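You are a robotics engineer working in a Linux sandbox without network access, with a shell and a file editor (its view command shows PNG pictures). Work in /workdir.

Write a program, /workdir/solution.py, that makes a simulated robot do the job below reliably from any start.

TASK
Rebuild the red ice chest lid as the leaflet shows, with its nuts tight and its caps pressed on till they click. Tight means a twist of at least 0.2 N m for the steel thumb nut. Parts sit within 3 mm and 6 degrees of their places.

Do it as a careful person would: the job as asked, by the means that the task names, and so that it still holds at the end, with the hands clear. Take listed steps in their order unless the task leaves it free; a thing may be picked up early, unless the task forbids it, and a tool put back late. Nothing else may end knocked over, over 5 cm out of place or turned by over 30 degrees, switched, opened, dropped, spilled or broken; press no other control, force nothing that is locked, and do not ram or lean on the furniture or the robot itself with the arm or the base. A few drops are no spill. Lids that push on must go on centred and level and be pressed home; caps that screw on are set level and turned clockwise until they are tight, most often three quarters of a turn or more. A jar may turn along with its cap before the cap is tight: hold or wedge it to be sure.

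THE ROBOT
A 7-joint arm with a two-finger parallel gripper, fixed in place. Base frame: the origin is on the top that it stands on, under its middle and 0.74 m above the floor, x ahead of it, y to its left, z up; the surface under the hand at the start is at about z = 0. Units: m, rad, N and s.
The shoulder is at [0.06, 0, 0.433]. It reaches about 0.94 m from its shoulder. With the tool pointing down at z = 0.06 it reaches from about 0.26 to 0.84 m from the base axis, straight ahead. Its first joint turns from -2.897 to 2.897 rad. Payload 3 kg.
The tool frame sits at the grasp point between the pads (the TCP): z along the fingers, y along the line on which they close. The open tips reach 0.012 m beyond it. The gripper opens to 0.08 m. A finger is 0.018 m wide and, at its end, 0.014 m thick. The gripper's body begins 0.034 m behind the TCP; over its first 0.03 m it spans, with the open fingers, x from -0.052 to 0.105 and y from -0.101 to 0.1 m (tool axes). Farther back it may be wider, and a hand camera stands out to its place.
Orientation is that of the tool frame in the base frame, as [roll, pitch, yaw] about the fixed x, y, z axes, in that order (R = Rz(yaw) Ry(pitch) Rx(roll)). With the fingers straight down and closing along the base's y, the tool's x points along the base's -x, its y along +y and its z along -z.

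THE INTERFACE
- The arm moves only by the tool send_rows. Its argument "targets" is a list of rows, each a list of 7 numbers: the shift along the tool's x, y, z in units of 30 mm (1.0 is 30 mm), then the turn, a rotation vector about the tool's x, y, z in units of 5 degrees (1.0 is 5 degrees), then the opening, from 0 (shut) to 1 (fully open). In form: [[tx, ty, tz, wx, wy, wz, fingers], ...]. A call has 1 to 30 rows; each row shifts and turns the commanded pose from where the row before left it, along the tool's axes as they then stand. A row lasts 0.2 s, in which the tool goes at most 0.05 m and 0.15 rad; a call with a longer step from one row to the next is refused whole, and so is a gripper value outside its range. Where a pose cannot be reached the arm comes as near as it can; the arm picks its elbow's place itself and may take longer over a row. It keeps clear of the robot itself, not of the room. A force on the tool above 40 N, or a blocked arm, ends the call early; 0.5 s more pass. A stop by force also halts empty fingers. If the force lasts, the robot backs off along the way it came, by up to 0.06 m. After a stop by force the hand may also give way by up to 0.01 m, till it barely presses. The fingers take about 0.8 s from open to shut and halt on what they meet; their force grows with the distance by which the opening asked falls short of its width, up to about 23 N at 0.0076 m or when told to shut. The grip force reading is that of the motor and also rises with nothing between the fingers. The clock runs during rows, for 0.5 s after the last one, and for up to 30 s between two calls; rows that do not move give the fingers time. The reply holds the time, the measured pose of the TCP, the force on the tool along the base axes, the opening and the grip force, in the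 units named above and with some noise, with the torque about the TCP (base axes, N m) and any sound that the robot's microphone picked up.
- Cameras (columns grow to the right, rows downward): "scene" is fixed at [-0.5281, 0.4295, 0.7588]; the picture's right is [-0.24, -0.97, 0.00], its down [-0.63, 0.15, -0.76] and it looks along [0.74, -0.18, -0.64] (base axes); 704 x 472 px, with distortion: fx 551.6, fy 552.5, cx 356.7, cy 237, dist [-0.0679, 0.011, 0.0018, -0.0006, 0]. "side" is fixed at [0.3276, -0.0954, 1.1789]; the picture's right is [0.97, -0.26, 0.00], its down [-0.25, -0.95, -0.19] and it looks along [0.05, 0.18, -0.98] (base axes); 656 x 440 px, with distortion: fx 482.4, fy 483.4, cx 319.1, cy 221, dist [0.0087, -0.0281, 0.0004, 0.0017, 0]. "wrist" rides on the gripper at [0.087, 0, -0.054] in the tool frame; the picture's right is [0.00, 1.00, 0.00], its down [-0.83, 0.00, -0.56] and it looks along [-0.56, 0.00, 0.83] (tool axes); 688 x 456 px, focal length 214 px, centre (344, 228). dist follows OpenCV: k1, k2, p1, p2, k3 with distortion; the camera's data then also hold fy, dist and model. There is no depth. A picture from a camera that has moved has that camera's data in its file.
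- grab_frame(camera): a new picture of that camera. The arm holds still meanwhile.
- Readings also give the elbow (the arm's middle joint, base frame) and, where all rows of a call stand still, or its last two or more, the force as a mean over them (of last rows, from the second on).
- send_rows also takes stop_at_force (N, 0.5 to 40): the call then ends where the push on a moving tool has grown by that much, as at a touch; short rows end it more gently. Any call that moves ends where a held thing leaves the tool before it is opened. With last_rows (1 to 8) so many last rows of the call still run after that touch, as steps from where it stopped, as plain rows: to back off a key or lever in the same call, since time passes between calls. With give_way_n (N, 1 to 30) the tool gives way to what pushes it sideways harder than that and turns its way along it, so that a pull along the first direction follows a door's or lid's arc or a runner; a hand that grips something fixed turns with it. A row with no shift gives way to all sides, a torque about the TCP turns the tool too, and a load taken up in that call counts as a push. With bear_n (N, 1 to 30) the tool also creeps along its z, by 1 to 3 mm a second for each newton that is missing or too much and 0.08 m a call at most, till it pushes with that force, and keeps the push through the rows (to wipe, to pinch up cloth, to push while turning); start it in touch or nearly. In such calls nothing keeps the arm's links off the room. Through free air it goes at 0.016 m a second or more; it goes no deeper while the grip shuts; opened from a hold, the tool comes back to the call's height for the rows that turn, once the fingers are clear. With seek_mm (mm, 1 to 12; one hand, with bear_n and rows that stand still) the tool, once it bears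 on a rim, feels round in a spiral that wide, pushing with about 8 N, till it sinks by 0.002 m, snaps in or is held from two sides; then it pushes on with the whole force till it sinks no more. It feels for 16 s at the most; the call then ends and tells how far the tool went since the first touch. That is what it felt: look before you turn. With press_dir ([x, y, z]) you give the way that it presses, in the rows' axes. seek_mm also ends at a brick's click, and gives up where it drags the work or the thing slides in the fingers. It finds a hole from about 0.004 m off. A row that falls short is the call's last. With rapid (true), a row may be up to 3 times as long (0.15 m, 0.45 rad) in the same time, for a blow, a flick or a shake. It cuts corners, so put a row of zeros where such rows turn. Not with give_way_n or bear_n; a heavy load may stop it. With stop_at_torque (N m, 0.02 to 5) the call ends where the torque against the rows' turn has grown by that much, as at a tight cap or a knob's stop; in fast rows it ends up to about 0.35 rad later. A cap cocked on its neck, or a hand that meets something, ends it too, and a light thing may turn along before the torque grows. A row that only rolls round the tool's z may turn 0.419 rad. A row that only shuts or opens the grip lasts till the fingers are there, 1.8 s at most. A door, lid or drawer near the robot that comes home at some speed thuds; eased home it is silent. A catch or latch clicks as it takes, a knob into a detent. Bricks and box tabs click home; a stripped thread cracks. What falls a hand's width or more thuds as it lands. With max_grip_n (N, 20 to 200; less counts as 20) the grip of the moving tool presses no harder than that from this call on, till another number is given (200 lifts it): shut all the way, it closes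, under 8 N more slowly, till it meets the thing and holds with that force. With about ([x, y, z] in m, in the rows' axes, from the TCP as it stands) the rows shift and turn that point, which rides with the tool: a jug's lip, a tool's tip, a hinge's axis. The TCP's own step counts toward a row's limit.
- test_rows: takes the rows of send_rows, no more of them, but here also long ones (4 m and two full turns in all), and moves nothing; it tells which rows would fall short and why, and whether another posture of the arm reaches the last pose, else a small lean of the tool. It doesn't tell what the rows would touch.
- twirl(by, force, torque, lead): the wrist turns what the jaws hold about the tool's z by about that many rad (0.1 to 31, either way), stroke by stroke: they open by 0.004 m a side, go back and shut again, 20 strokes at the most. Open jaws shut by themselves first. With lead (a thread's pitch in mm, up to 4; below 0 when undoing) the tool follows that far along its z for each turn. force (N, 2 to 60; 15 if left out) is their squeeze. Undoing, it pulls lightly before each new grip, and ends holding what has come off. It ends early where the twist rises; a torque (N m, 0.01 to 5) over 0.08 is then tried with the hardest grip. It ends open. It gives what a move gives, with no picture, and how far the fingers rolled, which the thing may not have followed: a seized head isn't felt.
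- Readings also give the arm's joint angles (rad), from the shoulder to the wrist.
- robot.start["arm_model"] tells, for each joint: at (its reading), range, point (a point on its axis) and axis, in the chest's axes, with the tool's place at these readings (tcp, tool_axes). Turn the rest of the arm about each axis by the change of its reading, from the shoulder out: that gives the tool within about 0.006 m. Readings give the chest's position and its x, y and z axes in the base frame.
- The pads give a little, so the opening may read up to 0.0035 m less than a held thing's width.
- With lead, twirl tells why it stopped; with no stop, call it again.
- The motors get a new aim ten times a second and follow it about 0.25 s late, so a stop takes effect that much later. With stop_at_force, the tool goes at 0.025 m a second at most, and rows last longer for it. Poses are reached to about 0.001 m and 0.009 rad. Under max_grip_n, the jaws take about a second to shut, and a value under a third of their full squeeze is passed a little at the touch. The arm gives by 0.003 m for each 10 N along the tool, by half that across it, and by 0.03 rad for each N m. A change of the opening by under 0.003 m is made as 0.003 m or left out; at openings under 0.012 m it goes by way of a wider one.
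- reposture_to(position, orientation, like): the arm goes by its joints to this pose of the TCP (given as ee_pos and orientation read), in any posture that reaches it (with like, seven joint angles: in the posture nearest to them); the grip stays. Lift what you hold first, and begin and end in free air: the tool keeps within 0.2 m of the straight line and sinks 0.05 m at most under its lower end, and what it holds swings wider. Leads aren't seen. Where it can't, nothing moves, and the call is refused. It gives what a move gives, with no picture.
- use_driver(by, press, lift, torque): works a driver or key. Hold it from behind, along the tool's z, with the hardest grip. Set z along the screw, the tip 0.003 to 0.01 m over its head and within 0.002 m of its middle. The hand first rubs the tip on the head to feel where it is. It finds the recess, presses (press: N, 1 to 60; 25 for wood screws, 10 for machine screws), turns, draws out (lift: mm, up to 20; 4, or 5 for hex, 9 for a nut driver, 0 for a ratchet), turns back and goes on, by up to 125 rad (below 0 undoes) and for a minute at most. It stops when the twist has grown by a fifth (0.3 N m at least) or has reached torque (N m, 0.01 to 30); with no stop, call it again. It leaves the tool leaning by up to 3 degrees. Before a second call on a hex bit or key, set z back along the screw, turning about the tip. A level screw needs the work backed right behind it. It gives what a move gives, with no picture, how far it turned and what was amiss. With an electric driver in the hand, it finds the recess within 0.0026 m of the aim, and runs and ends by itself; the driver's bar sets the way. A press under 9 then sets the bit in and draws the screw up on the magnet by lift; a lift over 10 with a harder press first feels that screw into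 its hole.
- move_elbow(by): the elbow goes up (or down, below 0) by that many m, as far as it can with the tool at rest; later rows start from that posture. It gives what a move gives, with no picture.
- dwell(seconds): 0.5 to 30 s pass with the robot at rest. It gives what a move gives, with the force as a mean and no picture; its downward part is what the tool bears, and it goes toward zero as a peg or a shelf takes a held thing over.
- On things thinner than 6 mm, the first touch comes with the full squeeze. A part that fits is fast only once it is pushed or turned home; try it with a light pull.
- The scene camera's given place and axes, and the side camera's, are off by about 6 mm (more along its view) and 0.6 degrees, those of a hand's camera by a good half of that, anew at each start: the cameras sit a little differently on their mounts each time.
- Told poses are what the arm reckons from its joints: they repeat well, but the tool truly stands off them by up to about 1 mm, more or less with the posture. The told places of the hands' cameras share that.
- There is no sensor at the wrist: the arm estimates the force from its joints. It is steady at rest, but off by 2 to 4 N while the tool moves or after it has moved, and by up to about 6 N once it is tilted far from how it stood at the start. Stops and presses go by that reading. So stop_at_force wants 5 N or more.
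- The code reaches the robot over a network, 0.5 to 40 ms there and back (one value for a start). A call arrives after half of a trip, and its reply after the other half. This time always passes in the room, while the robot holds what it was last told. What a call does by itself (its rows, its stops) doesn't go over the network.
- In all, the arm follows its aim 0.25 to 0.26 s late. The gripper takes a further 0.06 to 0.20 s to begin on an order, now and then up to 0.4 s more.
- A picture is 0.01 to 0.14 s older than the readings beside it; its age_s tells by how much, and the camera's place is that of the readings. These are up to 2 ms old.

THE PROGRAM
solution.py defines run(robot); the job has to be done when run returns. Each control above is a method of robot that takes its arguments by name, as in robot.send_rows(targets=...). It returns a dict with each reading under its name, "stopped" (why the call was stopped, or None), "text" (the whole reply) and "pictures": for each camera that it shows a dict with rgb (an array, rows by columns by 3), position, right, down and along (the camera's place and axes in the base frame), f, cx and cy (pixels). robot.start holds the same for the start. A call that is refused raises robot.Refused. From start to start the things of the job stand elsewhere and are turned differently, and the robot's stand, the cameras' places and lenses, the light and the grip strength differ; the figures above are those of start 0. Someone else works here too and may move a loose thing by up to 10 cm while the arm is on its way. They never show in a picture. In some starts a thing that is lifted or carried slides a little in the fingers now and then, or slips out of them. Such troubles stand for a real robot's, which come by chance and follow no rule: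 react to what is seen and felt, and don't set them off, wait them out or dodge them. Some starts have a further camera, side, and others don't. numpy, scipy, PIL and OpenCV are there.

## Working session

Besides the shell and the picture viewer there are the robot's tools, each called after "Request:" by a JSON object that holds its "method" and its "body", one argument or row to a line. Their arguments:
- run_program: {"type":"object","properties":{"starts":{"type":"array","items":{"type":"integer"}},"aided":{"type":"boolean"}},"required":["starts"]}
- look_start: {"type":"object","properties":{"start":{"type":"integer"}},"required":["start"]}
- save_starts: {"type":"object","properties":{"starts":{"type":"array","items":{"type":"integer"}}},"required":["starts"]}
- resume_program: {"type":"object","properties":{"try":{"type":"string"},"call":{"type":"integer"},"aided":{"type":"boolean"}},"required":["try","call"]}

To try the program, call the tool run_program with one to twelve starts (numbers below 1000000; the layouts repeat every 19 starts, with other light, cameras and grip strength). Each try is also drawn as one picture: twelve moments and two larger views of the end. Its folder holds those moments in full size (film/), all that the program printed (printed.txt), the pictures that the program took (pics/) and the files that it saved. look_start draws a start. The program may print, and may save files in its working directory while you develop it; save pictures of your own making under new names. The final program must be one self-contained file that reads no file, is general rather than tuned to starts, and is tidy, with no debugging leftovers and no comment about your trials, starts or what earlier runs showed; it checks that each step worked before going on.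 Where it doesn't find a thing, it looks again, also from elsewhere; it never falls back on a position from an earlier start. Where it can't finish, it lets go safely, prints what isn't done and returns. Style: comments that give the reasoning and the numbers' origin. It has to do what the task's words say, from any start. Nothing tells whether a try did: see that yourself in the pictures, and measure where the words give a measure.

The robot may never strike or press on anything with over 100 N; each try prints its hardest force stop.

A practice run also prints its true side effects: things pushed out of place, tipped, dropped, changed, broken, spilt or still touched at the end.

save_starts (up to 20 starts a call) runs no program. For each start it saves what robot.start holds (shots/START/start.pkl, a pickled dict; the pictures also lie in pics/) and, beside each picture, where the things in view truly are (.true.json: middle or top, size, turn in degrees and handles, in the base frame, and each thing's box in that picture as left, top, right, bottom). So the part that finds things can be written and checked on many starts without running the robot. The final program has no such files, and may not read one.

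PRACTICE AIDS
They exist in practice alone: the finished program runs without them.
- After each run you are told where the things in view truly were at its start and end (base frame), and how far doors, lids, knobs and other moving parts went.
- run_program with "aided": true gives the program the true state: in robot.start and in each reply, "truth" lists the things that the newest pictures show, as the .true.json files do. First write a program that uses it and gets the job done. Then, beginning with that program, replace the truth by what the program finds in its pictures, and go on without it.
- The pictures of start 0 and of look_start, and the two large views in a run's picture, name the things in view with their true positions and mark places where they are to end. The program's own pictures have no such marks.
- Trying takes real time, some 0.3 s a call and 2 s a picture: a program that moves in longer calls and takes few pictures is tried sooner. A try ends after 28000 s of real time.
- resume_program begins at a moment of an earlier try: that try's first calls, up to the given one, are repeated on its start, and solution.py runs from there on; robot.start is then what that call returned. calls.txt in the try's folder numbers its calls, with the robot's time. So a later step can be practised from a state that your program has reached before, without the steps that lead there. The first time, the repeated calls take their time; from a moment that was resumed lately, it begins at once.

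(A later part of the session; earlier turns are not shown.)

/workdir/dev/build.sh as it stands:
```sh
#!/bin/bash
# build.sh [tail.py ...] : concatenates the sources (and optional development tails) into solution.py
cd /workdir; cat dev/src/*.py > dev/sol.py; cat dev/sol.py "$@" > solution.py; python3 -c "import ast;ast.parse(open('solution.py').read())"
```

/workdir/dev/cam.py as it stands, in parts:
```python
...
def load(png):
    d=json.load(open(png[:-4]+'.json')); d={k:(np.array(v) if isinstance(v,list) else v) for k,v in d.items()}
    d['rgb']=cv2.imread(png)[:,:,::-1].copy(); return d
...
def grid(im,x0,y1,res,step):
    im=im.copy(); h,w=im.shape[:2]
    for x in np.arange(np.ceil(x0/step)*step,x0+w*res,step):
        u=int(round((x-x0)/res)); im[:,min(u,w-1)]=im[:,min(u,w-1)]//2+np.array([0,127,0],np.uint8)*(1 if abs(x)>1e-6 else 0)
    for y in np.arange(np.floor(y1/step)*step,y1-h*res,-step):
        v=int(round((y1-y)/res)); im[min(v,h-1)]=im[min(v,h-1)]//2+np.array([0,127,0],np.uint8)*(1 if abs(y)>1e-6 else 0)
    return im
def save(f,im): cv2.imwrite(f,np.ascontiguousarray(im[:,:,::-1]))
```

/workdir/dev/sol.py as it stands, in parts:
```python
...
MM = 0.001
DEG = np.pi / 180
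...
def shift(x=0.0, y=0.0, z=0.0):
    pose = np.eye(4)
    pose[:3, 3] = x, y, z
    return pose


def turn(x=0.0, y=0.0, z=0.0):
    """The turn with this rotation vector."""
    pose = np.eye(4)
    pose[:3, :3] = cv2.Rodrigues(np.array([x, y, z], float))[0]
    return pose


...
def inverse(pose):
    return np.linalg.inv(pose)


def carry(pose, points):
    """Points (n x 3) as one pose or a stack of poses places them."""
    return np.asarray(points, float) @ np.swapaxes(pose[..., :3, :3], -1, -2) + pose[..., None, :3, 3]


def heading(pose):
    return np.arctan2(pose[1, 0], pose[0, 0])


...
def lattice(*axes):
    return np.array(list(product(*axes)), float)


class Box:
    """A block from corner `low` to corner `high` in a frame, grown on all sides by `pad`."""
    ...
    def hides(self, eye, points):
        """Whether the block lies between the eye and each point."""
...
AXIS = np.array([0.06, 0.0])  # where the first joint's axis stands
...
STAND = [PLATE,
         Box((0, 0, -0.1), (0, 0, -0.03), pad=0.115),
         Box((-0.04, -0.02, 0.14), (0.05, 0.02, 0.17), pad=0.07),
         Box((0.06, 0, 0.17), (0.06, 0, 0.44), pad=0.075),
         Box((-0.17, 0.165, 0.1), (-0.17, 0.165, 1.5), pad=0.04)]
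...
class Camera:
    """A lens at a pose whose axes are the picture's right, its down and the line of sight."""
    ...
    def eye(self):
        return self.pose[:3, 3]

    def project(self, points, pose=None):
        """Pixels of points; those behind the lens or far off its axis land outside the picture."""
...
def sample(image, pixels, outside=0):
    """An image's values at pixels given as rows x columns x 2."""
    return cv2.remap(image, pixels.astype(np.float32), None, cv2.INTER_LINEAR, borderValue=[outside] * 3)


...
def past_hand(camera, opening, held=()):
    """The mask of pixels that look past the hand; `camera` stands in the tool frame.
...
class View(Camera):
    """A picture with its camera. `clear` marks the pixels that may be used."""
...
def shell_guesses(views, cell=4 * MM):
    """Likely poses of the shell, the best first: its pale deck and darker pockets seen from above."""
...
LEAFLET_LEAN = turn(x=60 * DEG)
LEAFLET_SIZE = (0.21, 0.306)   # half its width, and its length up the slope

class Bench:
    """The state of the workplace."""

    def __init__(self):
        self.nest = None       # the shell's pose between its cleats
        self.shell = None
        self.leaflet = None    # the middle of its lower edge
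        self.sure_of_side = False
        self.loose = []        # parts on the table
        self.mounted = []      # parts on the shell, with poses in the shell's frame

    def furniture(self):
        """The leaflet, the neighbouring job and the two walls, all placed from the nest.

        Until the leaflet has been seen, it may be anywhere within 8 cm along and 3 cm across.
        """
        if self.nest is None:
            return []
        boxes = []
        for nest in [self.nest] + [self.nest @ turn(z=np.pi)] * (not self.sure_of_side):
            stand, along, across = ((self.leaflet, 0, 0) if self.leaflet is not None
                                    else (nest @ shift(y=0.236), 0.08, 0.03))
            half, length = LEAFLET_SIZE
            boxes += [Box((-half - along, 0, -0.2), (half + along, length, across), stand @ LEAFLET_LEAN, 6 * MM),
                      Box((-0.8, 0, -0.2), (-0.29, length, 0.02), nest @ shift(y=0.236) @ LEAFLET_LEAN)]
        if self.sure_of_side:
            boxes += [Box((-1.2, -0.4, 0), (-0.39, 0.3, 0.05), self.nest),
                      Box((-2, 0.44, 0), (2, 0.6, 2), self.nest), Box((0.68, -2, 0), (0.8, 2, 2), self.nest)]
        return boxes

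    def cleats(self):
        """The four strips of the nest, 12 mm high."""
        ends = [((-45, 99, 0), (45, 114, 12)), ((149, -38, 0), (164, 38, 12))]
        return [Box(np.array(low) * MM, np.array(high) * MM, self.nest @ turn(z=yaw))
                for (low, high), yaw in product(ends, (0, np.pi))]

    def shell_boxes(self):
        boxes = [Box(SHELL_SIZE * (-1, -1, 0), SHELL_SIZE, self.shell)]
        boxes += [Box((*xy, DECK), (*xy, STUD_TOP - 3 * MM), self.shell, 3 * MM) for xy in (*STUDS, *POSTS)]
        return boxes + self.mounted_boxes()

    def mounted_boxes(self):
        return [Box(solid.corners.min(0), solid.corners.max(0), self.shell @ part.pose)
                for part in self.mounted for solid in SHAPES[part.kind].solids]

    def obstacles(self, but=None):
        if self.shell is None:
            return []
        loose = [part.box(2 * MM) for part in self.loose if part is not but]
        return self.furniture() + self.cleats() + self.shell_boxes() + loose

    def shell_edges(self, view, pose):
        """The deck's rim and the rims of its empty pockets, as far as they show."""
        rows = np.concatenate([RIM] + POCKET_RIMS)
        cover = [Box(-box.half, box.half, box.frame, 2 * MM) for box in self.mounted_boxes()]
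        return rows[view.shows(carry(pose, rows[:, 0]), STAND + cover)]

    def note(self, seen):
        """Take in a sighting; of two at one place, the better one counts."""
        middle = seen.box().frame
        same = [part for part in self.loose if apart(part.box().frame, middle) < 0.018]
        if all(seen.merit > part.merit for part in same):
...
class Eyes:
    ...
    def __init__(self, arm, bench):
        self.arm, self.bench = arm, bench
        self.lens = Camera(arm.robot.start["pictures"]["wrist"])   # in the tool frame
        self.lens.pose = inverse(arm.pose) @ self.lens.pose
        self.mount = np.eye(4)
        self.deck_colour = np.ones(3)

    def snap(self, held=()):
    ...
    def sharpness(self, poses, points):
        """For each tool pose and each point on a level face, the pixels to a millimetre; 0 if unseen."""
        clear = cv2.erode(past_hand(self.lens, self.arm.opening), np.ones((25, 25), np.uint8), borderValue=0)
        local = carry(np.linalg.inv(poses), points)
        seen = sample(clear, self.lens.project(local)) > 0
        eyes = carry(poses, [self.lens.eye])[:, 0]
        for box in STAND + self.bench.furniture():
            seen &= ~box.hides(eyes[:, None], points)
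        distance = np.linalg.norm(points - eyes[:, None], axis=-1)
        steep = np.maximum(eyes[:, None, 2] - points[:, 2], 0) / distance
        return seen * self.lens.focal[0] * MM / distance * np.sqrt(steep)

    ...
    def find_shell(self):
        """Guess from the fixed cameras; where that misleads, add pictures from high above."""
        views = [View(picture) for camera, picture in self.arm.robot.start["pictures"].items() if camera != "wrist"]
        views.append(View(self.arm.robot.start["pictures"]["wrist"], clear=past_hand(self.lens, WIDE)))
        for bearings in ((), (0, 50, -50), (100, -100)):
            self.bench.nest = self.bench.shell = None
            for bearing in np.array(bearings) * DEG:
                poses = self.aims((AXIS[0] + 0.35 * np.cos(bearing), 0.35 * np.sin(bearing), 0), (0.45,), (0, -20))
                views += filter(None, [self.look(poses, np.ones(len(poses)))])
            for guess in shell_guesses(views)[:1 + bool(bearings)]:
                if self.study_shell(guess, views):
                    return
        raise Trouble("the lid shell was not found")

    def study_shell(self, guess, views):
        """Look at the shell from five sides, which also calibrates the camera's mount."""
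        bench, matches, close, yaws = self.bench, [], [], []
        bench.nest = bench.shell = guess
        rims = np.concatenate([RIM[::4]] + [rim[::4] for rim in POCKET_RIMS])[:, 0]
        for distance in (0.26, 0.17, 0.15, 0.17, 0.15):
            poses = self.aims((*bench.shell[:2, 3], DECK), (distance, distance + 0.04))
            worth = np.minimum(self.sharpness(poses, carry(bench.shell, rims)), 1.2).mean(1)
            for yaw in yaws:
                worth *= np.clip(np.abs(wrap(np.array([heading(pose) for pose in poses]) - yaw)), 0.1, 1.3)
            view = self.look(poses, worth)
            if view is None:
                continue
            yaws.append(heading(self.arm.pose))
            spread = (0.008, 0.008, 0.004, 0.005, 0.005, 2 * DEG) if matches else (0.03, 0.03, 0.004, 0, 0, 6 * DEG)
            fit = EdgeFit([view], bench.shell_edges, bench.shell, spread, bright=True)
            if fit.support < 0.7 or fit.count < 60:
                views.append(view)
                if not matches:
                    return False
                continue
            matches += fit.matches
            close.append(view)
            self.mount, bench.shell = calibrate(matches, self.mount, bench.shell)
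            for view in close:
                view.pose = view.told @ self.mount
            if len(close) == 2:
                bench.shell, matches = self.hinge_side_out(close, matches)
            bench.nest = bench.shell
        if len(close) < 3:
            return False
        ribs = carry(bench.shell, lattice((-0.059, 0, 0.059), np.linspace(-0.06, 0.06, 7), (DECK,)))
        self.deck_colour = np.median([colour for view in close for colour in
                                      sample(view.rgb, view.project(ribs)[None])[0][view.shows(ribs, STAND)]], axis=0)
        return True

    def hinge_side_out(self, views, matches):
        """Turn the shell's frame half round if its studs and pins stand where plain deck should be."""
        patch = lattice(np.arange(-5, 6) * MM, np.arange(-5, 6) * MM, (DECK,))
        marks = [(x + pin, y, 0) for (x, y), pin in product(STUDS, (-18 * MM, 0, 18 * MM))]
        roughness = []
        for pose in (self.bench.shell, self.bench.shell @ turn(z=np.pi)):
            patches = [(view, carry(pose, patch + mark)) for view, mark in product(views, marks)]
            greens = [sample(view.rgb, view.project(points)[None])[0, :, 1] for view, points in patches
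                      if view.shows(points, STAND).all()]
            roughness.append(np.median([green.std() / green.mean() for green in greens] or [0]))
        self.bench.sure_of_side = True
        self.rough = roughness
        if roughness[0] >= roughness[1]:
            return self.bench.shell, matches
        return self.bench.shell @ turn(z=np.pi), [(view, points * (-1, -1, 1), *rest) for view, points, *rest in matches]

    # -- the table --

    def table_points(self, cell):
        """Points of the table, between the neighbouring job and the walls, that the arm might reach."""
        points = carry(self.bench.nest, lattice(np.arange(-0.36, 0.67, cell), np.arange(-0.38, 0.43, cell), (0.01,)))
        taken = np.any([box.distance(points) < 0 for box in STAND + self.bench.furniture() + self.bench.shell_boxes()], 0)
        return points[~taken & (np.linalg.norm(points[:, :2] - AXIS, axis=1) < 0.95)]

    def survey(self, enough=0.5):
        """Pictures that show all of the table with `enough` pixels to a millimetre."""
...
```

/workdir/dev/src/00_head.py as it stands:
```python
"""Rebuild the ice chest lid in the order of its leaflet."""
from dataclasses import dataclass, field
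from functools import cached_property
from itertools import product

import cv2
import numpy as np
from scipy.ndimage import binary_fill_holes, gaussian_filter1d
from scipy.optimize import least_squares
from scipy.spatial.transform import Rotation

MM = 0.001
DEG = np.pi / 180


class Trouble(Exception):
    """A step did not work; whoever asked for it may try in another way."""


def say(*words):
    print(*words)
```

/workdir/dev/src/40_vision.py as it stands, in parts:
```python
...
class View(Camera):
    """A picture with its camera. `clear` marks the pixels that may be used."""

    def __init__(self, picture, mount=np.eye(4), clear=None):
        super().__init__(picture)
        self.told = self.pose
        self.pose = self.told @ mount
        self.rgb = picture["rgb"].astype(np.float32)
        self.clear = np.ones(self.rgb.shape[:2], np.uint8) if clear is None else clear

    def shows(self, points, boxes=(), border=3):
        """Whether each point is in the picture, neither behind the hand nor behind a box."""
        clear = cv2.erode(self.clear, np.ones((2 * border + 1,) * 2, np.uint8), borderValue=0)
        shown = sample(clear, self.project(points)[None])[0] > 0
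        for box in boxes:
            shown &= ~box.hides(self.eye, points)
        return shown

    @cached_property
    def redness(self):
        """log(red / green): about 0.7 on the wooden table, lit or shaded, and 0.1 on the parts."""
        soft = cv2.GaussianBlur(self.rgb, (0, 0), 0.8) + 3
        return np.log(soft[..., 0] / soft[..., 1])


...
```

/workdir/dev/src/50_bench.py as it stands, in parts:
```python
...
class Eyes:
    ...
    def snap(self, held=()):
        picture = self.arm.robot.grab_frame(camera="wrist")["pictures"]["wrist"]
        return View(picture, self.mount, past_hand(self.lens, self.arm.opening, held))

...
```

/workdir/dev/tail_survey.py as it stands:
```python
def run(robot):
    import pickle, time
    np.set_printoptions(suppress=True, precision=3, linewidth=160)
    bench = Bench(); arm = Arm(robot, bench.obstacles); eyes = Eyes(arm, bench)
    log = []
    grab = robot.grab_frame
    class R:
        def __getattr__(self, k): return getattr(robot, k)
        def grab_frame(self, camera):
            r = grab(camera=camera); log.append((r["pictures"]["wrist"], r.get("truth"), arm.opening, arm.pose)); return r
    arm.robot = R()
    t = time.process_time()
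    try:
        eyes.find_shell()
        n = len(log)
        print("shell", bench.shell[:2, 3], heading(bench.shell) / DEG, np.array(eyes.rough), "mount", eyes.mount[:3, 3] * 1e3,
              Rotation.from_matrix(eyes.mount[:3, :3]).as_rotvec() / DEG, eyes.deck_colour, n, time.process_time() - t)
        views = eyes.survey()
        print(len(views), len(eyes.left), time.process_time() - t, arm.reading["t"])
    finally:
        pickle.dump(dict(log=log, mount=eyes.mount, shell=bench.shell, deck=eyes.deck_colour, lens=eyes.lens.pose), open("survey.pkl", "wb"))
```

View /workdir/runs/008_start3/film.png

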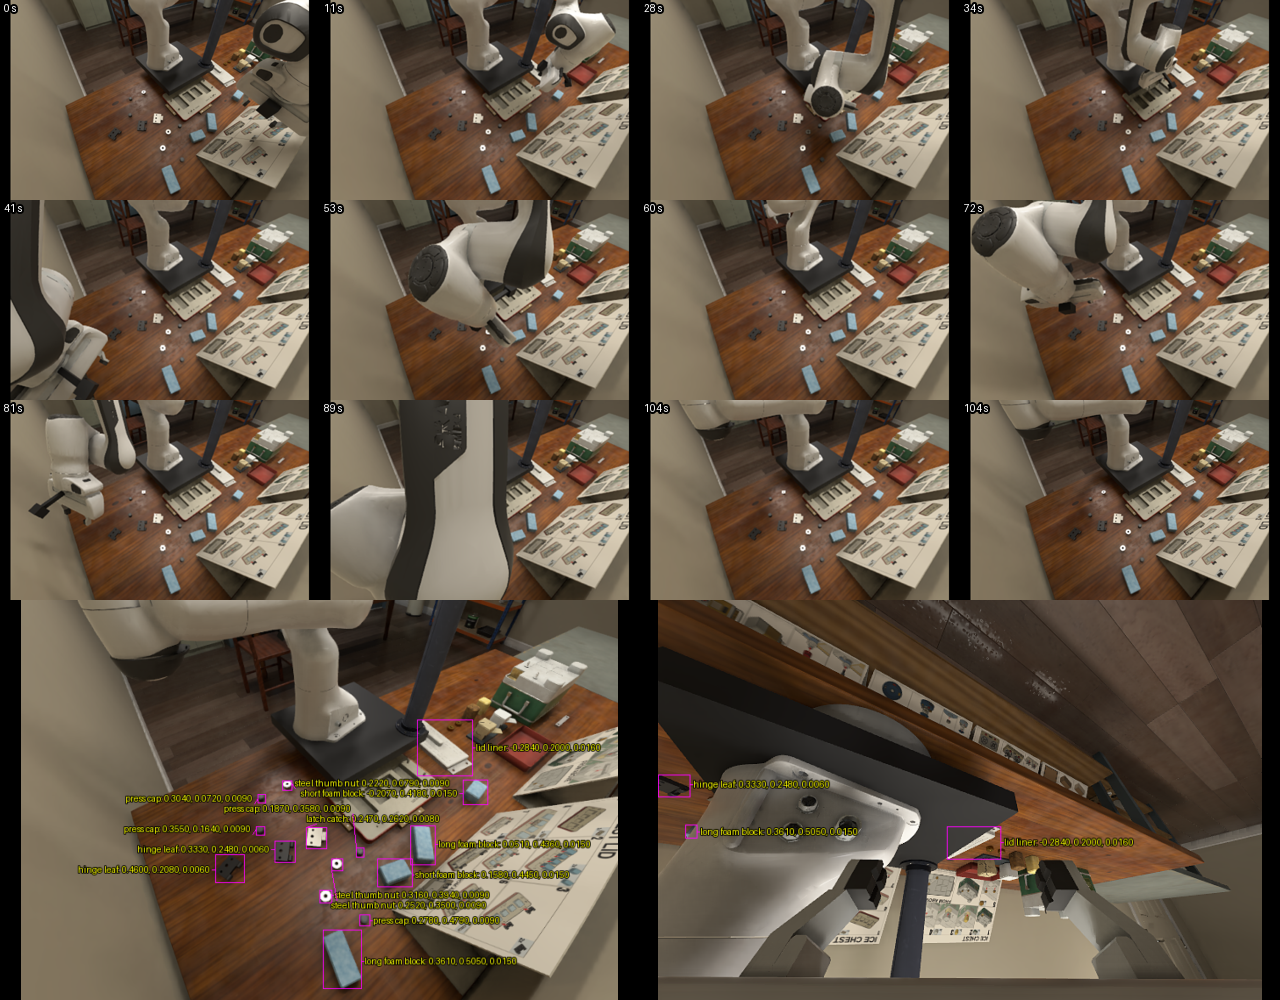

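```bash
cd /workdir; cat > dev/tail_log.py <<'E'
class Logged:
    """Development only."""
    def __init__(self, robot):
        self.r = robot; self.start = robot.start; self.Refused = robot.Refused; self.n = 0
        self.f = open("log.txt", "w"); self.pics = []; self.last = robot.start; self.truth = robot.start.get("truth")
        global say, LOG
        LOG = self
        def say(*w):
            print(*w); self.note("## ", *w)
    def note(self, *w):
        print(*w, file=self.f, flush=True)
    def __getattr__(self, name):
        def call(**k):
            self.n += 1
            short = {a: (np.round(np.sum(b, 0)[:6] * [30, 30, 30, 5, 5, 5], 1).tolist() + [round(b[-1][6] * 80, 1), len(b)] if a == "targets" else np.round(b, 3).tolist() if isinstance(b, (list, float)) else b) for a, b in k.items()}
            try:
                r = getattr(self.r, name)(**k)
            except self.Refused as e:
                self.note(self.n, name, short, "REFUSED", e); raise
            if name == "grab_frame":
                self.truth = r.get("truth"); self.note(self.n, name)
                self.pics.append(dict(n=self.n, truth=self.truth, reading={a: self.last[a] for a in ("ee_pos", "orientation", "opening")}))
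            elif "ee_pos" in r:
                self.last = r
                extra = " | ".join(l for l in r["text"].split("\n") if l and not any(l.startswith(a) for a in r if a != "stopped"))
                self.note(self.n, name, short, "->", r["ee_pos"], "F", r.get("mean force", r["force"]), "T", r["ft_torque"], "op", r["opening"], r["gripper_force"], "q", np.round(r["joint angles"], 2).tolist() if name == "reposture_to" else "", "STOP " + str(r["stopped"]) if r["stopped"] else "", extra)
            return r
        return call


E
python3 - <<'E'
p='/workdir/dev/tail_survey.py'; s=open(p).read()
s=s.replace("    bench = Bench();","    robot = Logged(robot)\n    bench = Bench();")
open(p,'w').write(s)
E
bash dev/build.sh dev/tail_log.py dev/tail_survey.py
cat > dev/wallview.py <<'E'
import sys,pickle; sys.path.insert(0,'dev')
from sol import *
from cam import save,grid
def mosaic(run,res=0.002,z=0.0,ext=(-0.9,0.9,-0.5,0.6)):
    d=pickle.load(open(run+'/survey.pkl','rb'))
    X,Y=np.meshgrid(np.arange(ext[0],ext[1],res),np.arange(ext[3],ext[2],-res))
    G=np.stack([X,Y,X*0+z],-1)@d['shell'][:3,:3].T+d['shell'][:3,3]
    best=np.zeros(X.shape); out=np.zeros(X.shape+(3,))
    for p,tr,op,pose in d['log']:
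        lens=Camera(p); lens.pose=d['lens']; v=View(p,d['mount'],past_hand(lens,op))
        px=v.project(G); r=np.linalg.norm(G-v.eye,axis=-1); w=sample(v.clear,px)*((v.eye[2]-z)/r)**3/r**0.5
        for b in STAND: w=w*np.where(b.hides(v.eye,G),0.01,1)
        m=w>best; out[m]=sample(v.rgb,px)[m]; best[m]=w[m]
    return grid((255*(out/255)**0.7).astype(np.uint8),ext[0],ext[3],res,0.1)
if __name__=='__main__':
    save('/tmp/a.png',np.vstack([mosaic(r) for r in sys.argv[1:]]))
E
python3 dev/wallview.py runs/008_start3 runs/008_start17
```

```text
(no output)
```

View /tmp/a.png

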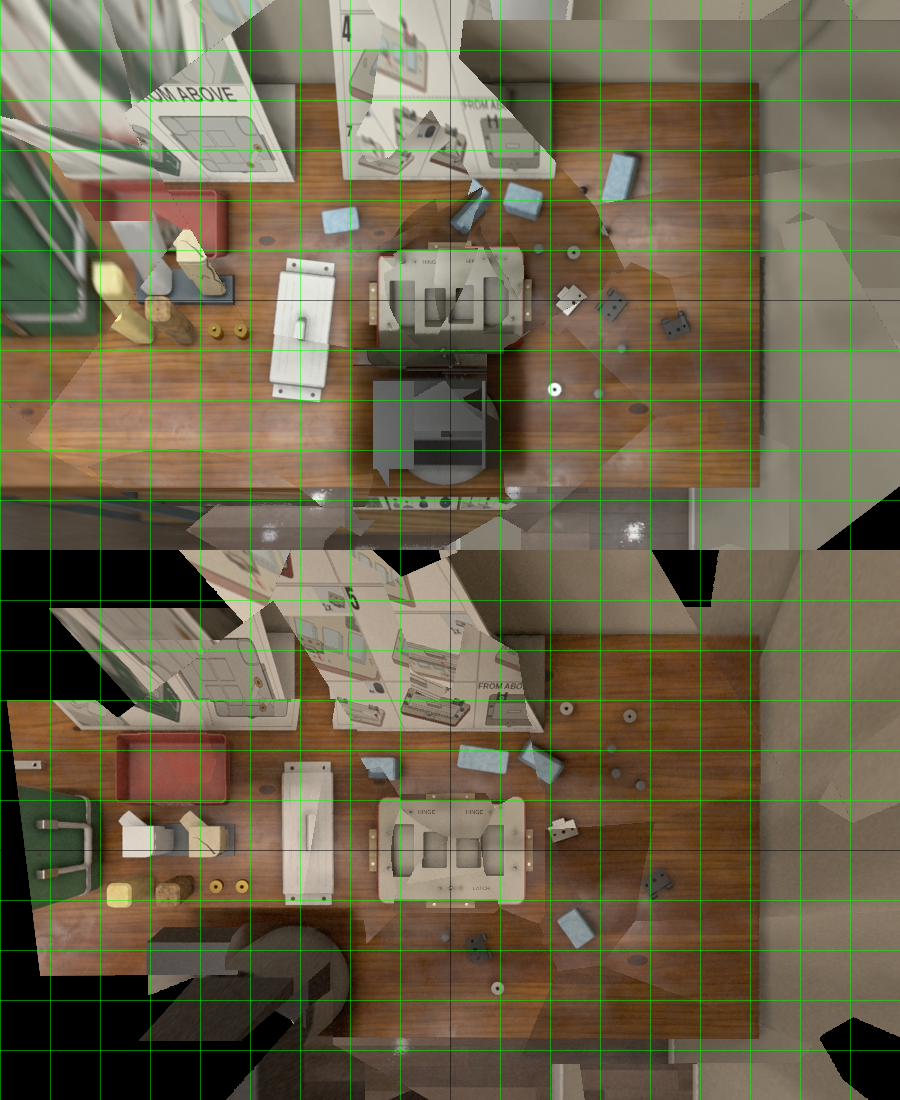

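Request:
{"method": "run_program", "body": {
  "starts": [3],
  "aided": true
}}

```text
start 3: the program ran to its end; ended at 121 s after 68 calls; force stops 7, the hardest at 40 N; side effects: none; picture: runs/009_start3/film.png
truly, at the start (base frame, m): long foam block middle [0.361, 0.505, 0.015], turned 166.0 degrees; short foam block middle [-0.207, 0.418, 0.015], turned 98.0 degrees; short foam block middle [0.158, 0.445, 0.015], turned -108.0 degrees; long foam block middle [0.051, 0.436, 0.015], turned -43.0 degrees; lid liner middle [-0.284, 0.2, 0.016], turned 84.0 degrees; hinge leaf middle [0.333, 0.248, 0.006], turned 52.0 degrees; hinge leaf middle [0.46, 0.208, 0.006], turned 23.0 degrees; latch catch middle [0.247, 0.262, 0.008], turned -131.0 degrees; steel thumb nut middle [0.222, 0.079, 0.009], turned -166.0 degrees; steel thumb nut middle [0.316, 0.394, 0.009], turned 149.0 degrees; steel thumb nut middle [0.252, 0.35, 0.009], turned 161.0 degrees; press cap middle [0.187, 0.358, 0.009], turned 121.0 degrees; press cap middle [0.355, 0.164, 0.009], turned -69.0 degrees; press cap middle [0.278, 0.479, 0.009], turned -4.0 degrees; press cap middle [0.304, 0.072, 0.009], turned 111.0 degrees; lid leaflet middle [0.007, 0.596, 0.133], turned 0.0 degrees
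truly, at the end (base frame, m): long foam block middle [0.361, 0.505, 0.015], turned 166.0 degrees; short foam block middle [-0.207, 0.418, 0.015], turned 98.0 degrees; short foam block middle [0.158, 0.445, 0.015], turned -108.0 degrees; long foam block middle [0.051, 0.436, 0.015], turned -43.0 degrees; lid liner middle [-0.284, 0.2, 0.016], turned 84.0 degrees; hinge leaf middle [0.333, 0.248, 0.006], turned 52.0 degrees; hinge leaf middle [0.46, 0.208, 0.006], turned 23.0 degrees; latch catch middle [0.247, 0.262, 0.008], turned -131.0 degrees; steel thumb nut middle [0.222, 0.079, 0.009], turned -166.0 degrees; steel thumb nut middle [0.316, 0.394, 0.009], turned 149.0 degrees; steel thumb nut middle [0.252, 0.35, 0.009], turned 161.0 degrees; press cap middle [0.187, 0.358, 0.009], turned 121.0 degrees; press cap middle [0.355, 0.164, 0.009], turned -69.0 degrees; press cap middle [0.278, 0.479, 0.009], turned -4.0 degrees; press cap middle [0.304, 0.072, 0.009], turned 111.0 degrees; lid leaflet middle [0.007, 0.596, 0.133], turned 0.0 degrees
shell [0.009 0.26 ] -0.1639676579876323 [0.165 0.025] mount [-0.035 -0.528  4.597] [-0.062 -0.175  0.044] [120.344 116.469  99.594] 5 5.106275259
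13 18 11.473179073 121.3
```

```bash
cd /workdir; grep -B1 STOP runs/009_start3/log.txt | cut -c1-520
```

```text
23 grab_frame
24 reposture_to {'position': [0.599, 0.003, 0.24], 'like': [0.006, 0.273, 0.0, 2.262, 0.0, 0.606, 0.53], 'orientation': [3.142, 0.0, 2.618]} -> [0.586, 0.0026, 0.237] F [-3.2, -0.1, 1.6] T [0.09, -0.43, 0.03] op 0.08 0.0 q [0.03, 0.26, -0.02, 2.28, 0.01, 0.65, 0.49] STOP the force on the tool passed its limit at 40 N (the readings are from after the stop); the commanded pose is now the measured one stopped: the force on the tool passed its limit at 40 N (the readings are from after the stop); the commanded pose is 
25 reposture_to {'position': [0.542, 0.09, 0.214], 'like': [0.567, 0.395, -0.278, 2.142, -0.288, 1.029, -0.558], 'orientation': [-3.142, -0.524, -2.094]} -> [0.5596, 0.038, 0.2229] F [-0.4, 0.0, 0.6] T [0.23, -0.22, 0.15] op 0.08 0.1 q [0.19, 0.28, -0.09, 2.28, -0.1, 0.75, 0.15] STOP the arm was blocked; the commanded pose is now the measured one stopped: the arm was blocked; the commanded pose is now the measured one
26 reposture_to {'position': [0.518, 0.052, 0.214], 'like': [0.079, 0.161, -0.027, 2.548, -1.635, 0.272, -0.99], 'orientation': [3.142, -0.524, -0.524]} -> [0.5634, 0.0141, 0.226] F [0.2, -0.1, 0.0] T [0.19, -0.16, 0.04] op 0.08 0.1 q [0.16, 0.23, -0.08, 2.39, -0.71, 0.57, -0.29] STOP the force on the tool passed its limit at 40 N (the readings are from after the stop); the commanded pose is now the measured one stopped: the force on the tool passed its limit at 40 N (the readings are from after the stop); the comm
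--
28 grab_frame
29 reposture_to {'position': [0.385, -0.372, 0.233], 'like': [-0.743, 0.215, -0.115, 2.35, 0.103, 0.677, -0.768], 'orientation': [3.049, -0.05, 2.972]} -> [0.5981, 0.0962, 0.2384] F [-2.9, -0.8, 1.2] T [0.15, -0.2, -0.18] op 0.08 0.1 q [0.18, 0.29, -0.0, 2.24, -0.01, 0.61, 0.18] STOP the force on the tool passed its limit at 40 N (the readings are from after the stop); the commanded pose is now the measured one stopped: the force on the tool passed its limit at 40 N (the readings are from after the stop); the comma
30 reposture_to {'position': [0.388, -0.355, 0.225], 'like': [-0.702, 0.227, -0.098, 2.352, -0.13, 0.713, -0.006], 'orientation': [-3.05, -0.156, 2.447]} -> [0.5973, 0.063, 0.2366] F [-0.1, -1.3, 1.5] T [0.22, -0.14, -0.1] op 0.08 0.1 q [0.15, 0.28, -0.03, 2.26, -0.02, 0.6, 0.17] STOP the force on the tool passed its limit at 40 N (the readings are from after the stop); the commanded pose is now the measured one stopped: the force on the tool passed its limit at 40 N (the readings are from after the stop); the comm
31 reposture_to {'position': [0.399, -0.37, 0.222], 'like': [-0.789, 0.284, -0.032, 2.263, -0.027, 0.77, 0.094], 'orientation': [-3.1, -0.172, 2.245]} -> [0.597, 0.0442, 0.2365] F [-0.4, 0.4, 2.2] T [0.06, -0.14, -0.06] op 0.08 0.0 q [0.13, 0.28, -0.04, 2.26, -0.01, 0.6, 0.16] STOP the force on the tool passed its limit at 40 N (the readings are from after the stop); the commanded pose is now the measured one stopped: the force on the tool passed its limit at 40 N (the readings are from after the stop); the command
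--
53 reposture_to {'position': [0.437, 0.304, 0.289], 'like': [0.637, 0.035, 0.042, 2.435, -0.006, 0.676, -1.934], 'orientation': [3.137, -0.001, -0.524]} -> [0.4365, 0.3034, 0.2893] F [-1.0, 0.6, 0.5] T [0.14, -0.14, -0.03] op 0.08 0.1 q [0.63, 0.03, 0.05, 2.44, -0.0, 0.67, -1.93]  
54 reposture_to {'position': [0.355, -0.383, 0.334], 'like': [-0.238, -0.15, -0.553, 2.635, 1.255, 0.07, -1.285], 'orientation': [3.001, 0.615, 2.338]} -> [0.5624, 0.0538, 0.3186] F [-0.1, 0.1, 2.0] T [0.02, -0.02, -0.16] op 0.08 0.1 q [0.32, -0.04, -0.22, 2.51, 0.5, 0.44, -1.68] STOP the force on the tool passed its limit at 40 N (the readings are from after the stop); the commanded pose is now the measured one stopped: the force on the tool passed its limit at 40 N (the readings are from after the stop); the comm
55 reposture_to {'position': [0.191, -0.44, 0.319], 'like': [-0.384, -0.177, -0.717, 2.658, 1.514, -0.048, -0.665], 'orientation': [2.604, 0.329, 1.054]} -> [0.5636, 0.0452, 0.3196] F [-0.1, 0.5, 4.1] T [0.06, 0.07, -0.1] op 0.08 0.0 q [0.31, -0.04, -0.23, 2.52, 0.5, 0.44, -1.65] STOP the force on the tool passed its limit at 40 N (the readings are from after the stop); the commanded pose is now the measured one stopped: the force on the tool passed its limit at 40 N (the readings are from after the stop); the comm
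```

```bash
cd /workdir; python3 - <<'E'
p='/workdir/dev/src/50_bench.py'; s=open(p).read()
a=s.index('class Bench:'); b=s.index('    def cleats(self):')
s=s[:a]+'''class Bench:
    """The state of the workplace. Its frame is the nest's, with y pointing away from the robot."""

    CELL = 5 * MM
    LINE = np.arange(-0.9, 0.9, CELL)   # the cells' places along either axis

    def __init__(self):
        self.frame = None
        self.nest = None       # the shell's pose between its cleats
        self.shell = None
        self.leaflet = None    # the middle of its lower edge
        self.wood = None       # the cells that have been seen as bare table
        self.bounds = None     # how far the table has been seen to reach: left, right, near, far
        self.loose = []        # parts on the table
        self.mounted = []      # parts on the shell, with poses in the shell's frame

    def settle(self, shell):
        self.nest = self.shell = self.frame = shell
        if carry(inverse(shell), [(*AXIS, 0)])[0, 1] > 0:
            self.frame = shell @ turn(z=np.pi)

    def wood_in(self, view, paleness):
        """The cells that a view shows as wood, which is much redder than the pale things."""
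        ground = carry(self.frame, np.stack([*np.meshgrid(self.LINE, self.LINE), 0 * np.outer(self.LINE, self.LINE)], -1))
        return sample(view.redness * view.clear, view.project(ground)) > paleness + 0.28

    def see_table(self, views, paleness):
        """Extend the table's known bounds by the rows and columns that hold 10 cm of wood."""
        self.wood = np.any([self.wood_in(view, paleness) for view in views]
                           + [self.wood] * (self.wood is not None), 0)
        self.bounds = []
        for axis, side in product((0, 1), (-1, 1)):
            lacking = (self.wood.sum(axis) * self.CELL < 0.1) & (side * self.LINE > 0.25)
            self.bounds.append(side * np.abs(self.LINE[lacking]).min(initial=0.9))

    def furniture(self):
        """What the arm keeps off besides the job: walls, leaflets and the neighbouring job.

        Walls may stand wherever the table ends, except on the robot's own side. Until the leaflet
        has been seen it may be 8 cm along and 3 cm across from its place behind the nest. The
        neighbouring job fills the table from 0.4 m left of the nest's middle on.
        """
        left, right, _, far = self.bounds
        behind, (half, length) = self.frame @ shift(y=0.236), LEAFLET_SIZE
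        stand, along, across = (behind, 0.08, 0.03) if self.leaflet is None else (self.leaflet, 0, 0)
        return [Box((-half - along, 0, -0.2), (half + along, length, across), stand @ LEAFLET_LEAN, 6 * MM),
                Box((-0.8, 0, -0.2), (-0.29, length, 0.015), behind @ LEAFLET_LEAN),
                Box((-1.2, -0.15, 0), (-0.4, 0.3, 0.045), self.frame),
                Box((-1.2, -0.15, 0), (-0.46, 0.3, 0.2), self.frame),
                Box((-2, far, 0), (2, 2, 2), self.frame, 5 * MM),
                Box((right, -2, 0), (2, 2, 2), self.frame, 5 * MM),
                Box((-2, -2, 0), (min(left, -0.6), 2, 2), self.frame, 5 * MM)]

'''+s[b:]
s=s.replace('''        bench.nest = bench.shell = guess
''','''        bench.settle(guess)
        bench.wood = None
        bench.see_table(views, self.paleness)
''')
s=s.replace('''            if len(close) == 2:
                bench.shell, matches = self.hinge_side_out(close, matches)
            bench.nest = bench.shell
''','''            bench.settle(bench.shell)
            bench.see_table([view], self.paleness)
''')
s=s.replace('''        ribs = carry(''','''        bench.settle(self.hinge_side_out(close))
        ribs = carry(''')
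s=s.replace("def hinge_side_out(self, views, matches):","def hinge_side_out(self, views):")
a=s.index("        self.bench.sure_of_side = True"); b=s.index("    # -- the table --")
s=s[:a]+'''        self.rough = roughness
        return self.bench.shell @ turn(z=np.pi * (roughness[1] > roughness[0]))

'''+s[b:]
s=s.replace("self.deck_colour = np.ones(3)\n",'''self.deck_colour = np.array([125.0, 110.0, 90.0])   # beige; measured once the shell is found

    @property
    def paleness(self):
        return np.log(self.deck_colour[0] / self.deck_colour[1])
''')
s=s.replace("            self.bench.nest = self.bench.shell = None\n","            self.bench.shell = None\n")
s=s.replace("for box in STAND + self.bench.furniture():\n            seen","for box in STAND + (self.bench.furniture() if self.bench.shell is not None else []):\n            seen")
s=s.replace("points = carry(self.bench.nest, lattice(np.arange(-0.36, 0.67, cell), np.arange(-0.38, 0.43, cell), (0.01,)))",
"left, right, near, far = self.bench.bounds\n        points = carry(self.bench.frame, lattice(np.arange(max(left, -0.38) + 0.02, right - 0.02, cell),\n                                                 np.arange(near + 0.02, far - 0.02, cell), (0.01,)))")
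s=s.replace("            views.append(view)\n        self.left","            views.append(view)\n            self.bench.see_table([view], self.paleness)\n        self.left")
open(p,'w').write(s)
p='/workdir/dev/tail_survey.py'; s=open(p).read()
s=s.replace("        views = eyes.survey()","        print(np.array(bench.bounds)); views = eyes.survey()").replace("print(len(views),","print(np.array(bench.bounds), len(views),")
open(p,'w').write(s)
E
bash dev/build.sh dev/tail_log.py dev/tail_survey.py; python3 - <<'E'
import sys,pickle; sys.path.insert(0,'/workdir/dev')
from sol import *
np.set_printoptions(suppress=True,precision=3,linewidth=160)
for s in range(19):
    d=pickle.load(open(f'/workdir/shots/{s}/start.pkl','rb'))
    for cams in (('scene','side','wrist'),('scene','wrist')):
        T=shift(*d['ee_pos']); T[:3,:3]=Rotation.from_euler('xyz',d['orientation']).as_matrix()
        lens=Camera(d['pictures']['wrist']); lens.pose=inverse(T)@lens.pose
        V=[View(d['pictures'][c],clear=past_hand(lens,0.08) if c=='wrist' else None) for c in cams]
        g=shell_guesses(V)[0]; b=Bench(); b.settle(g); b.see_table(V,0.128)
        print(s,g[:2,3],round(heading(b.frame)/DEG),np.array(b.bounds),end=' | ')
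    print(carry(inverse(b.frame),[d['ee_pos'],(*AXIS,0)])[:,:2].ravel())
E
```

```text
0 [0.212 0.26 ] 0 [-0.295  0.615 -0.375  0.435] | 0 [0.212 0.256] 0 [-0.26   0.615 -0.37   0.4  ] | [-0.078  0.211 -0.152 -0.256]
1 [ 0.392 -0.256] 180 [-0.9    0.615 -0.46   0.435] | 1 [ 0.392 -0.256] 180 [-0.9    0.61  -0.46   0.425] | [ 0.027  0.023  0.332 -0.256]
2 [ 0.444 -0.072] -45 [-0.315  0.625 -0.395  0.435] | 2 [ 0.444 -0.068] -45 [-0.315  0.62  -0.39   0.43 ] | [ 0.059 -0.327 -0.32  -0.223]
3 [0.008 0.256] 0 [-0.255  0.62  -0.375  0.43 ] | 3 [0.012 0.256] 0 [-0.255  0.62  -0.375  0.425] | [ 0.052  0.277  0.048 -0.256]
4 [ 0.38  -0.268] 180 [-0.9    0.635 -0.39   0.425] | 4 [ 0.38  -0.268] 180 [-0.9    0.635 -0.385  0.395] | [ 0.005  0.039  0.32  -0.268]
5 [0.188 0.184] -45 [-0.75   0.63  -0.39   0.435] | 5 [0.184 0.18 ] -45 [-0.75   0.625 -0.385  0.44 ] | [ 0.169  0.257  0.04  -0.215]
6 [0.26  0.084] -90 [-0.9    0.63  -0.38   0.435] | 6 [0.264 0.08 ] -90 [-0.9    0.63  -0.385  0.43 ] | [ 0.083  0.221  0.08  -0.204]
7 [ 0.26  -0.008] -90 [-0.625  0.625 -0.385  0.44 ] | 7 [ 0.26  -0.008] -90 [-0.625  0.625 -0.37   0.44 ] | [ 0.362 -0.036 -0.008 -0.2  ]
8 [ 0.4   -0.036] -45 [-0.315  0.62  -0.38   0.445] | 8 [ 0.396 -0.04 ] -45 [-0.315  0.615 -0.375  0.32 ] | [-0.098  0.237 -0.266 -0.209]
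9 [0.208 0.252] 3 [-0.255  0.645 -0.405  0.45 ] | 9 [0.208 0.26 ] 3 [-0.255  0.64  -0.395  0.41 ] | [ 0.061  0.146 -0.161 -0.252]
10 [ 0.26  -0.308] -90 [-0.9    0.63  -0.395  0.44 ] | 10 [ 0.256 -0.308] -90 [-0.9    0.63  -0.39   0.435] | [ 0.197 -0.145 -0.308 -0.196]
11 [ 0.432 -0.072] -45 [-0.315  0.62  -0.38   0.435] | 11 [ 0.436 -0.076] -45 [-0.315  0.615 -0.375  0.435] | [ 0.082 -0.226 -0.32  -0.212]
12 [0.208 0.26 ] 0 [-0.32   0.635 -0.39   0.45 ] | 12 [0.208 0.268] 0 [-0.32   0.625 -0.375  0.44 ] | [ 0.024  0.127 -0.148 -0.268]
13 [ 0.444 -0.068] -45 [-0.315  0.63  -0.38   0.445] | 13 [ 0.448 -0.068] -45 [-0.885  0.63  -0.38   0.44 ] | [-0.122  0.088 -0.322 -0.226]
14 [ 0.44  -0.068] -45 [-0.31   0.62  -0.385  0.435] | 14 [ 0.44  -0.068] -45 [-0.27   0.62  -0.375  0.435] | [ 0.117 -0.17  -0.317 -0.221]
15 [ 0.444 -0.068] -45 [-0.31   0.625 -0.475  0.44 ] | 15 [ 0.44  -0.068] -45 [-0.3   0.62 -0.42  0.44] | [ 0.119 -0.346 -0.317 -0.221]
16 [0.212 0.264] 0 [-0.255  0.62  -0.39   0.43 ] | 16 [0.212 0.264] 0 [-0.255  0.62  -0.385  0.43 ] | [ 0.251 -0.088 -0.152 -0.264]
17 [ 0.26  -0.312] -90 [-0.32  0.62 -0.38  0.43] | 17 [ 0.26  -0.312] -90 [-0.255  0.615 -0.38   0.43 ] | [ 0.077 -0.161 -0.312 -0.2  ]
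18 [ 0.26 -0.26] -90 [-0.55   0.625 -0.375  0.435] | 18 [ 0.268 -0.264] -90 [-0.475  0.62  -0.365  0.425] | [ 0.219 -0.06  -0.264 -0.208]
```

```bash
cd /workdir; python3 - <<'E'
p='/workdir/dev/src/50_bench.py'; s=open(p).read()
a=s.index('    def wood_in('); b=s.index('    def furniture(self):')
s=s[:a]+'''    def wood_in(self, view, paleness):
        """The cells that a view shows as wood, which is much redder than the pale things."""
        x, y = np.meshgrid(self.LINE, self.LINE)
        pixels = view.project(carry(self.frame, np.stack([x, y, 0 * x], -1)))
        wood = sample(view.redness * view.clear, pixels) > paleness + 0.28
        return binary_erosion(wood, iterations=1 + int(view.doubt / self.CELL))

    def see_table(self, views, paleness):
        """Extend the table's known bounds by the rows and columns that hold 10 cm of wood."""
        self.wood = np.any([self.wood_in(view, paleness) for view in views]
                           + [self.wood] * (self.wood is not None), 0)
        self.bounds = []
        for axis, side in ((0, 1), (1, -1), (1, 1)):
            lacking = (self.wood.sum(axis) * self.CELL < 0.1) & (side * self.LINE > 0.3)
            self.bounds.append(side * np.abs(self.LINE[lacking]).min(initial=0.9))

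'''+s[b:]
s=s.replace("left, right, near, far\n","right, near, far\n").replace("left, right, _, far = self.bounds","right, _, far = self.bounds")
s=s.replace('''5 * MM),
                Box((-2, -2, 0), (min(left, -0.6), 2, 2), self.frame, 5 * MM)]''','''5 * MM)]''')
s=s.replace("Walls may stand wherever the table ends, except on the robot's own side.","Walls stand where the table ends, behind and to the right.")
s=s.replace("left, right, near, far = self.bench.bounds","right, near, far = self.bench.bounds").replace("max(left, -0.38) + 0.02","-0.36")
s=s.replace('''        bench.settle(guess)
        bench.wood = None
        bench.see_table(views, self.paleness)
''','''        bench.settle(guess, views, self.paleness)
''')
s=s.replace('''            bench.settle(bench.shell)
            bench.see_table([view], self.paleness)
''','''            bench.settle(bench.shell, views + close, self.paleness)
''')
s=s.replace("        bench.settle(self.hinge_side_out(close))\n","        bench.nest = bench.shell = self.hinge_side_out(close)\n")
s=s.replace('''    def settle(self, shell):
''','''    def settle(self, shell, views, paleness):
        """Begin the bench anew from the shell's pose."""
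''').replace('''            self.frame = shell @ turn(z=np.pi)
''','''            self.frame = shell @ turn(z=np.pi)
        self.wood = None
        self.see_table(views, paleness)
''')
s=s.replace("return View(picture, self.mount, past_hand(self.lens, self.arm.opening, held))","return View(picture, self.mount, past_hand(self.lens, self.arm.opening, held), doubt=0.0)")
open(p,'w').write(s)
p='/workdir/dev/src/40_vision.py'; s=open(p).read()
s=s.replace('''`clear` marks the pixels that may be used."""''','''`clear` marks the pixels that may be used.

    `doubt` is how far off it may show a place: 6 mm and 0.6 degrees at a metre, if uncalibrated.
    """''').replace("mount=np.eye(4), clear=None):","mount=np.eye(4), clear=None, doubt=0.017):").replace("        self.told = self.pose\n","        self.told, self.doubt = self.pose, doubt\n")
open(p,'w').write(s)
p='/workdir/dev/src/00_head.py'; s=open(p).read()
s=s.replace("import binary_fill_holes","import binary_erosion, binary_fill_holes")
open(p,'w').write(s)
E
bash dev/build.sh dev/tail_log.py dev/tail_survey.py
```

```text
(no output)
```

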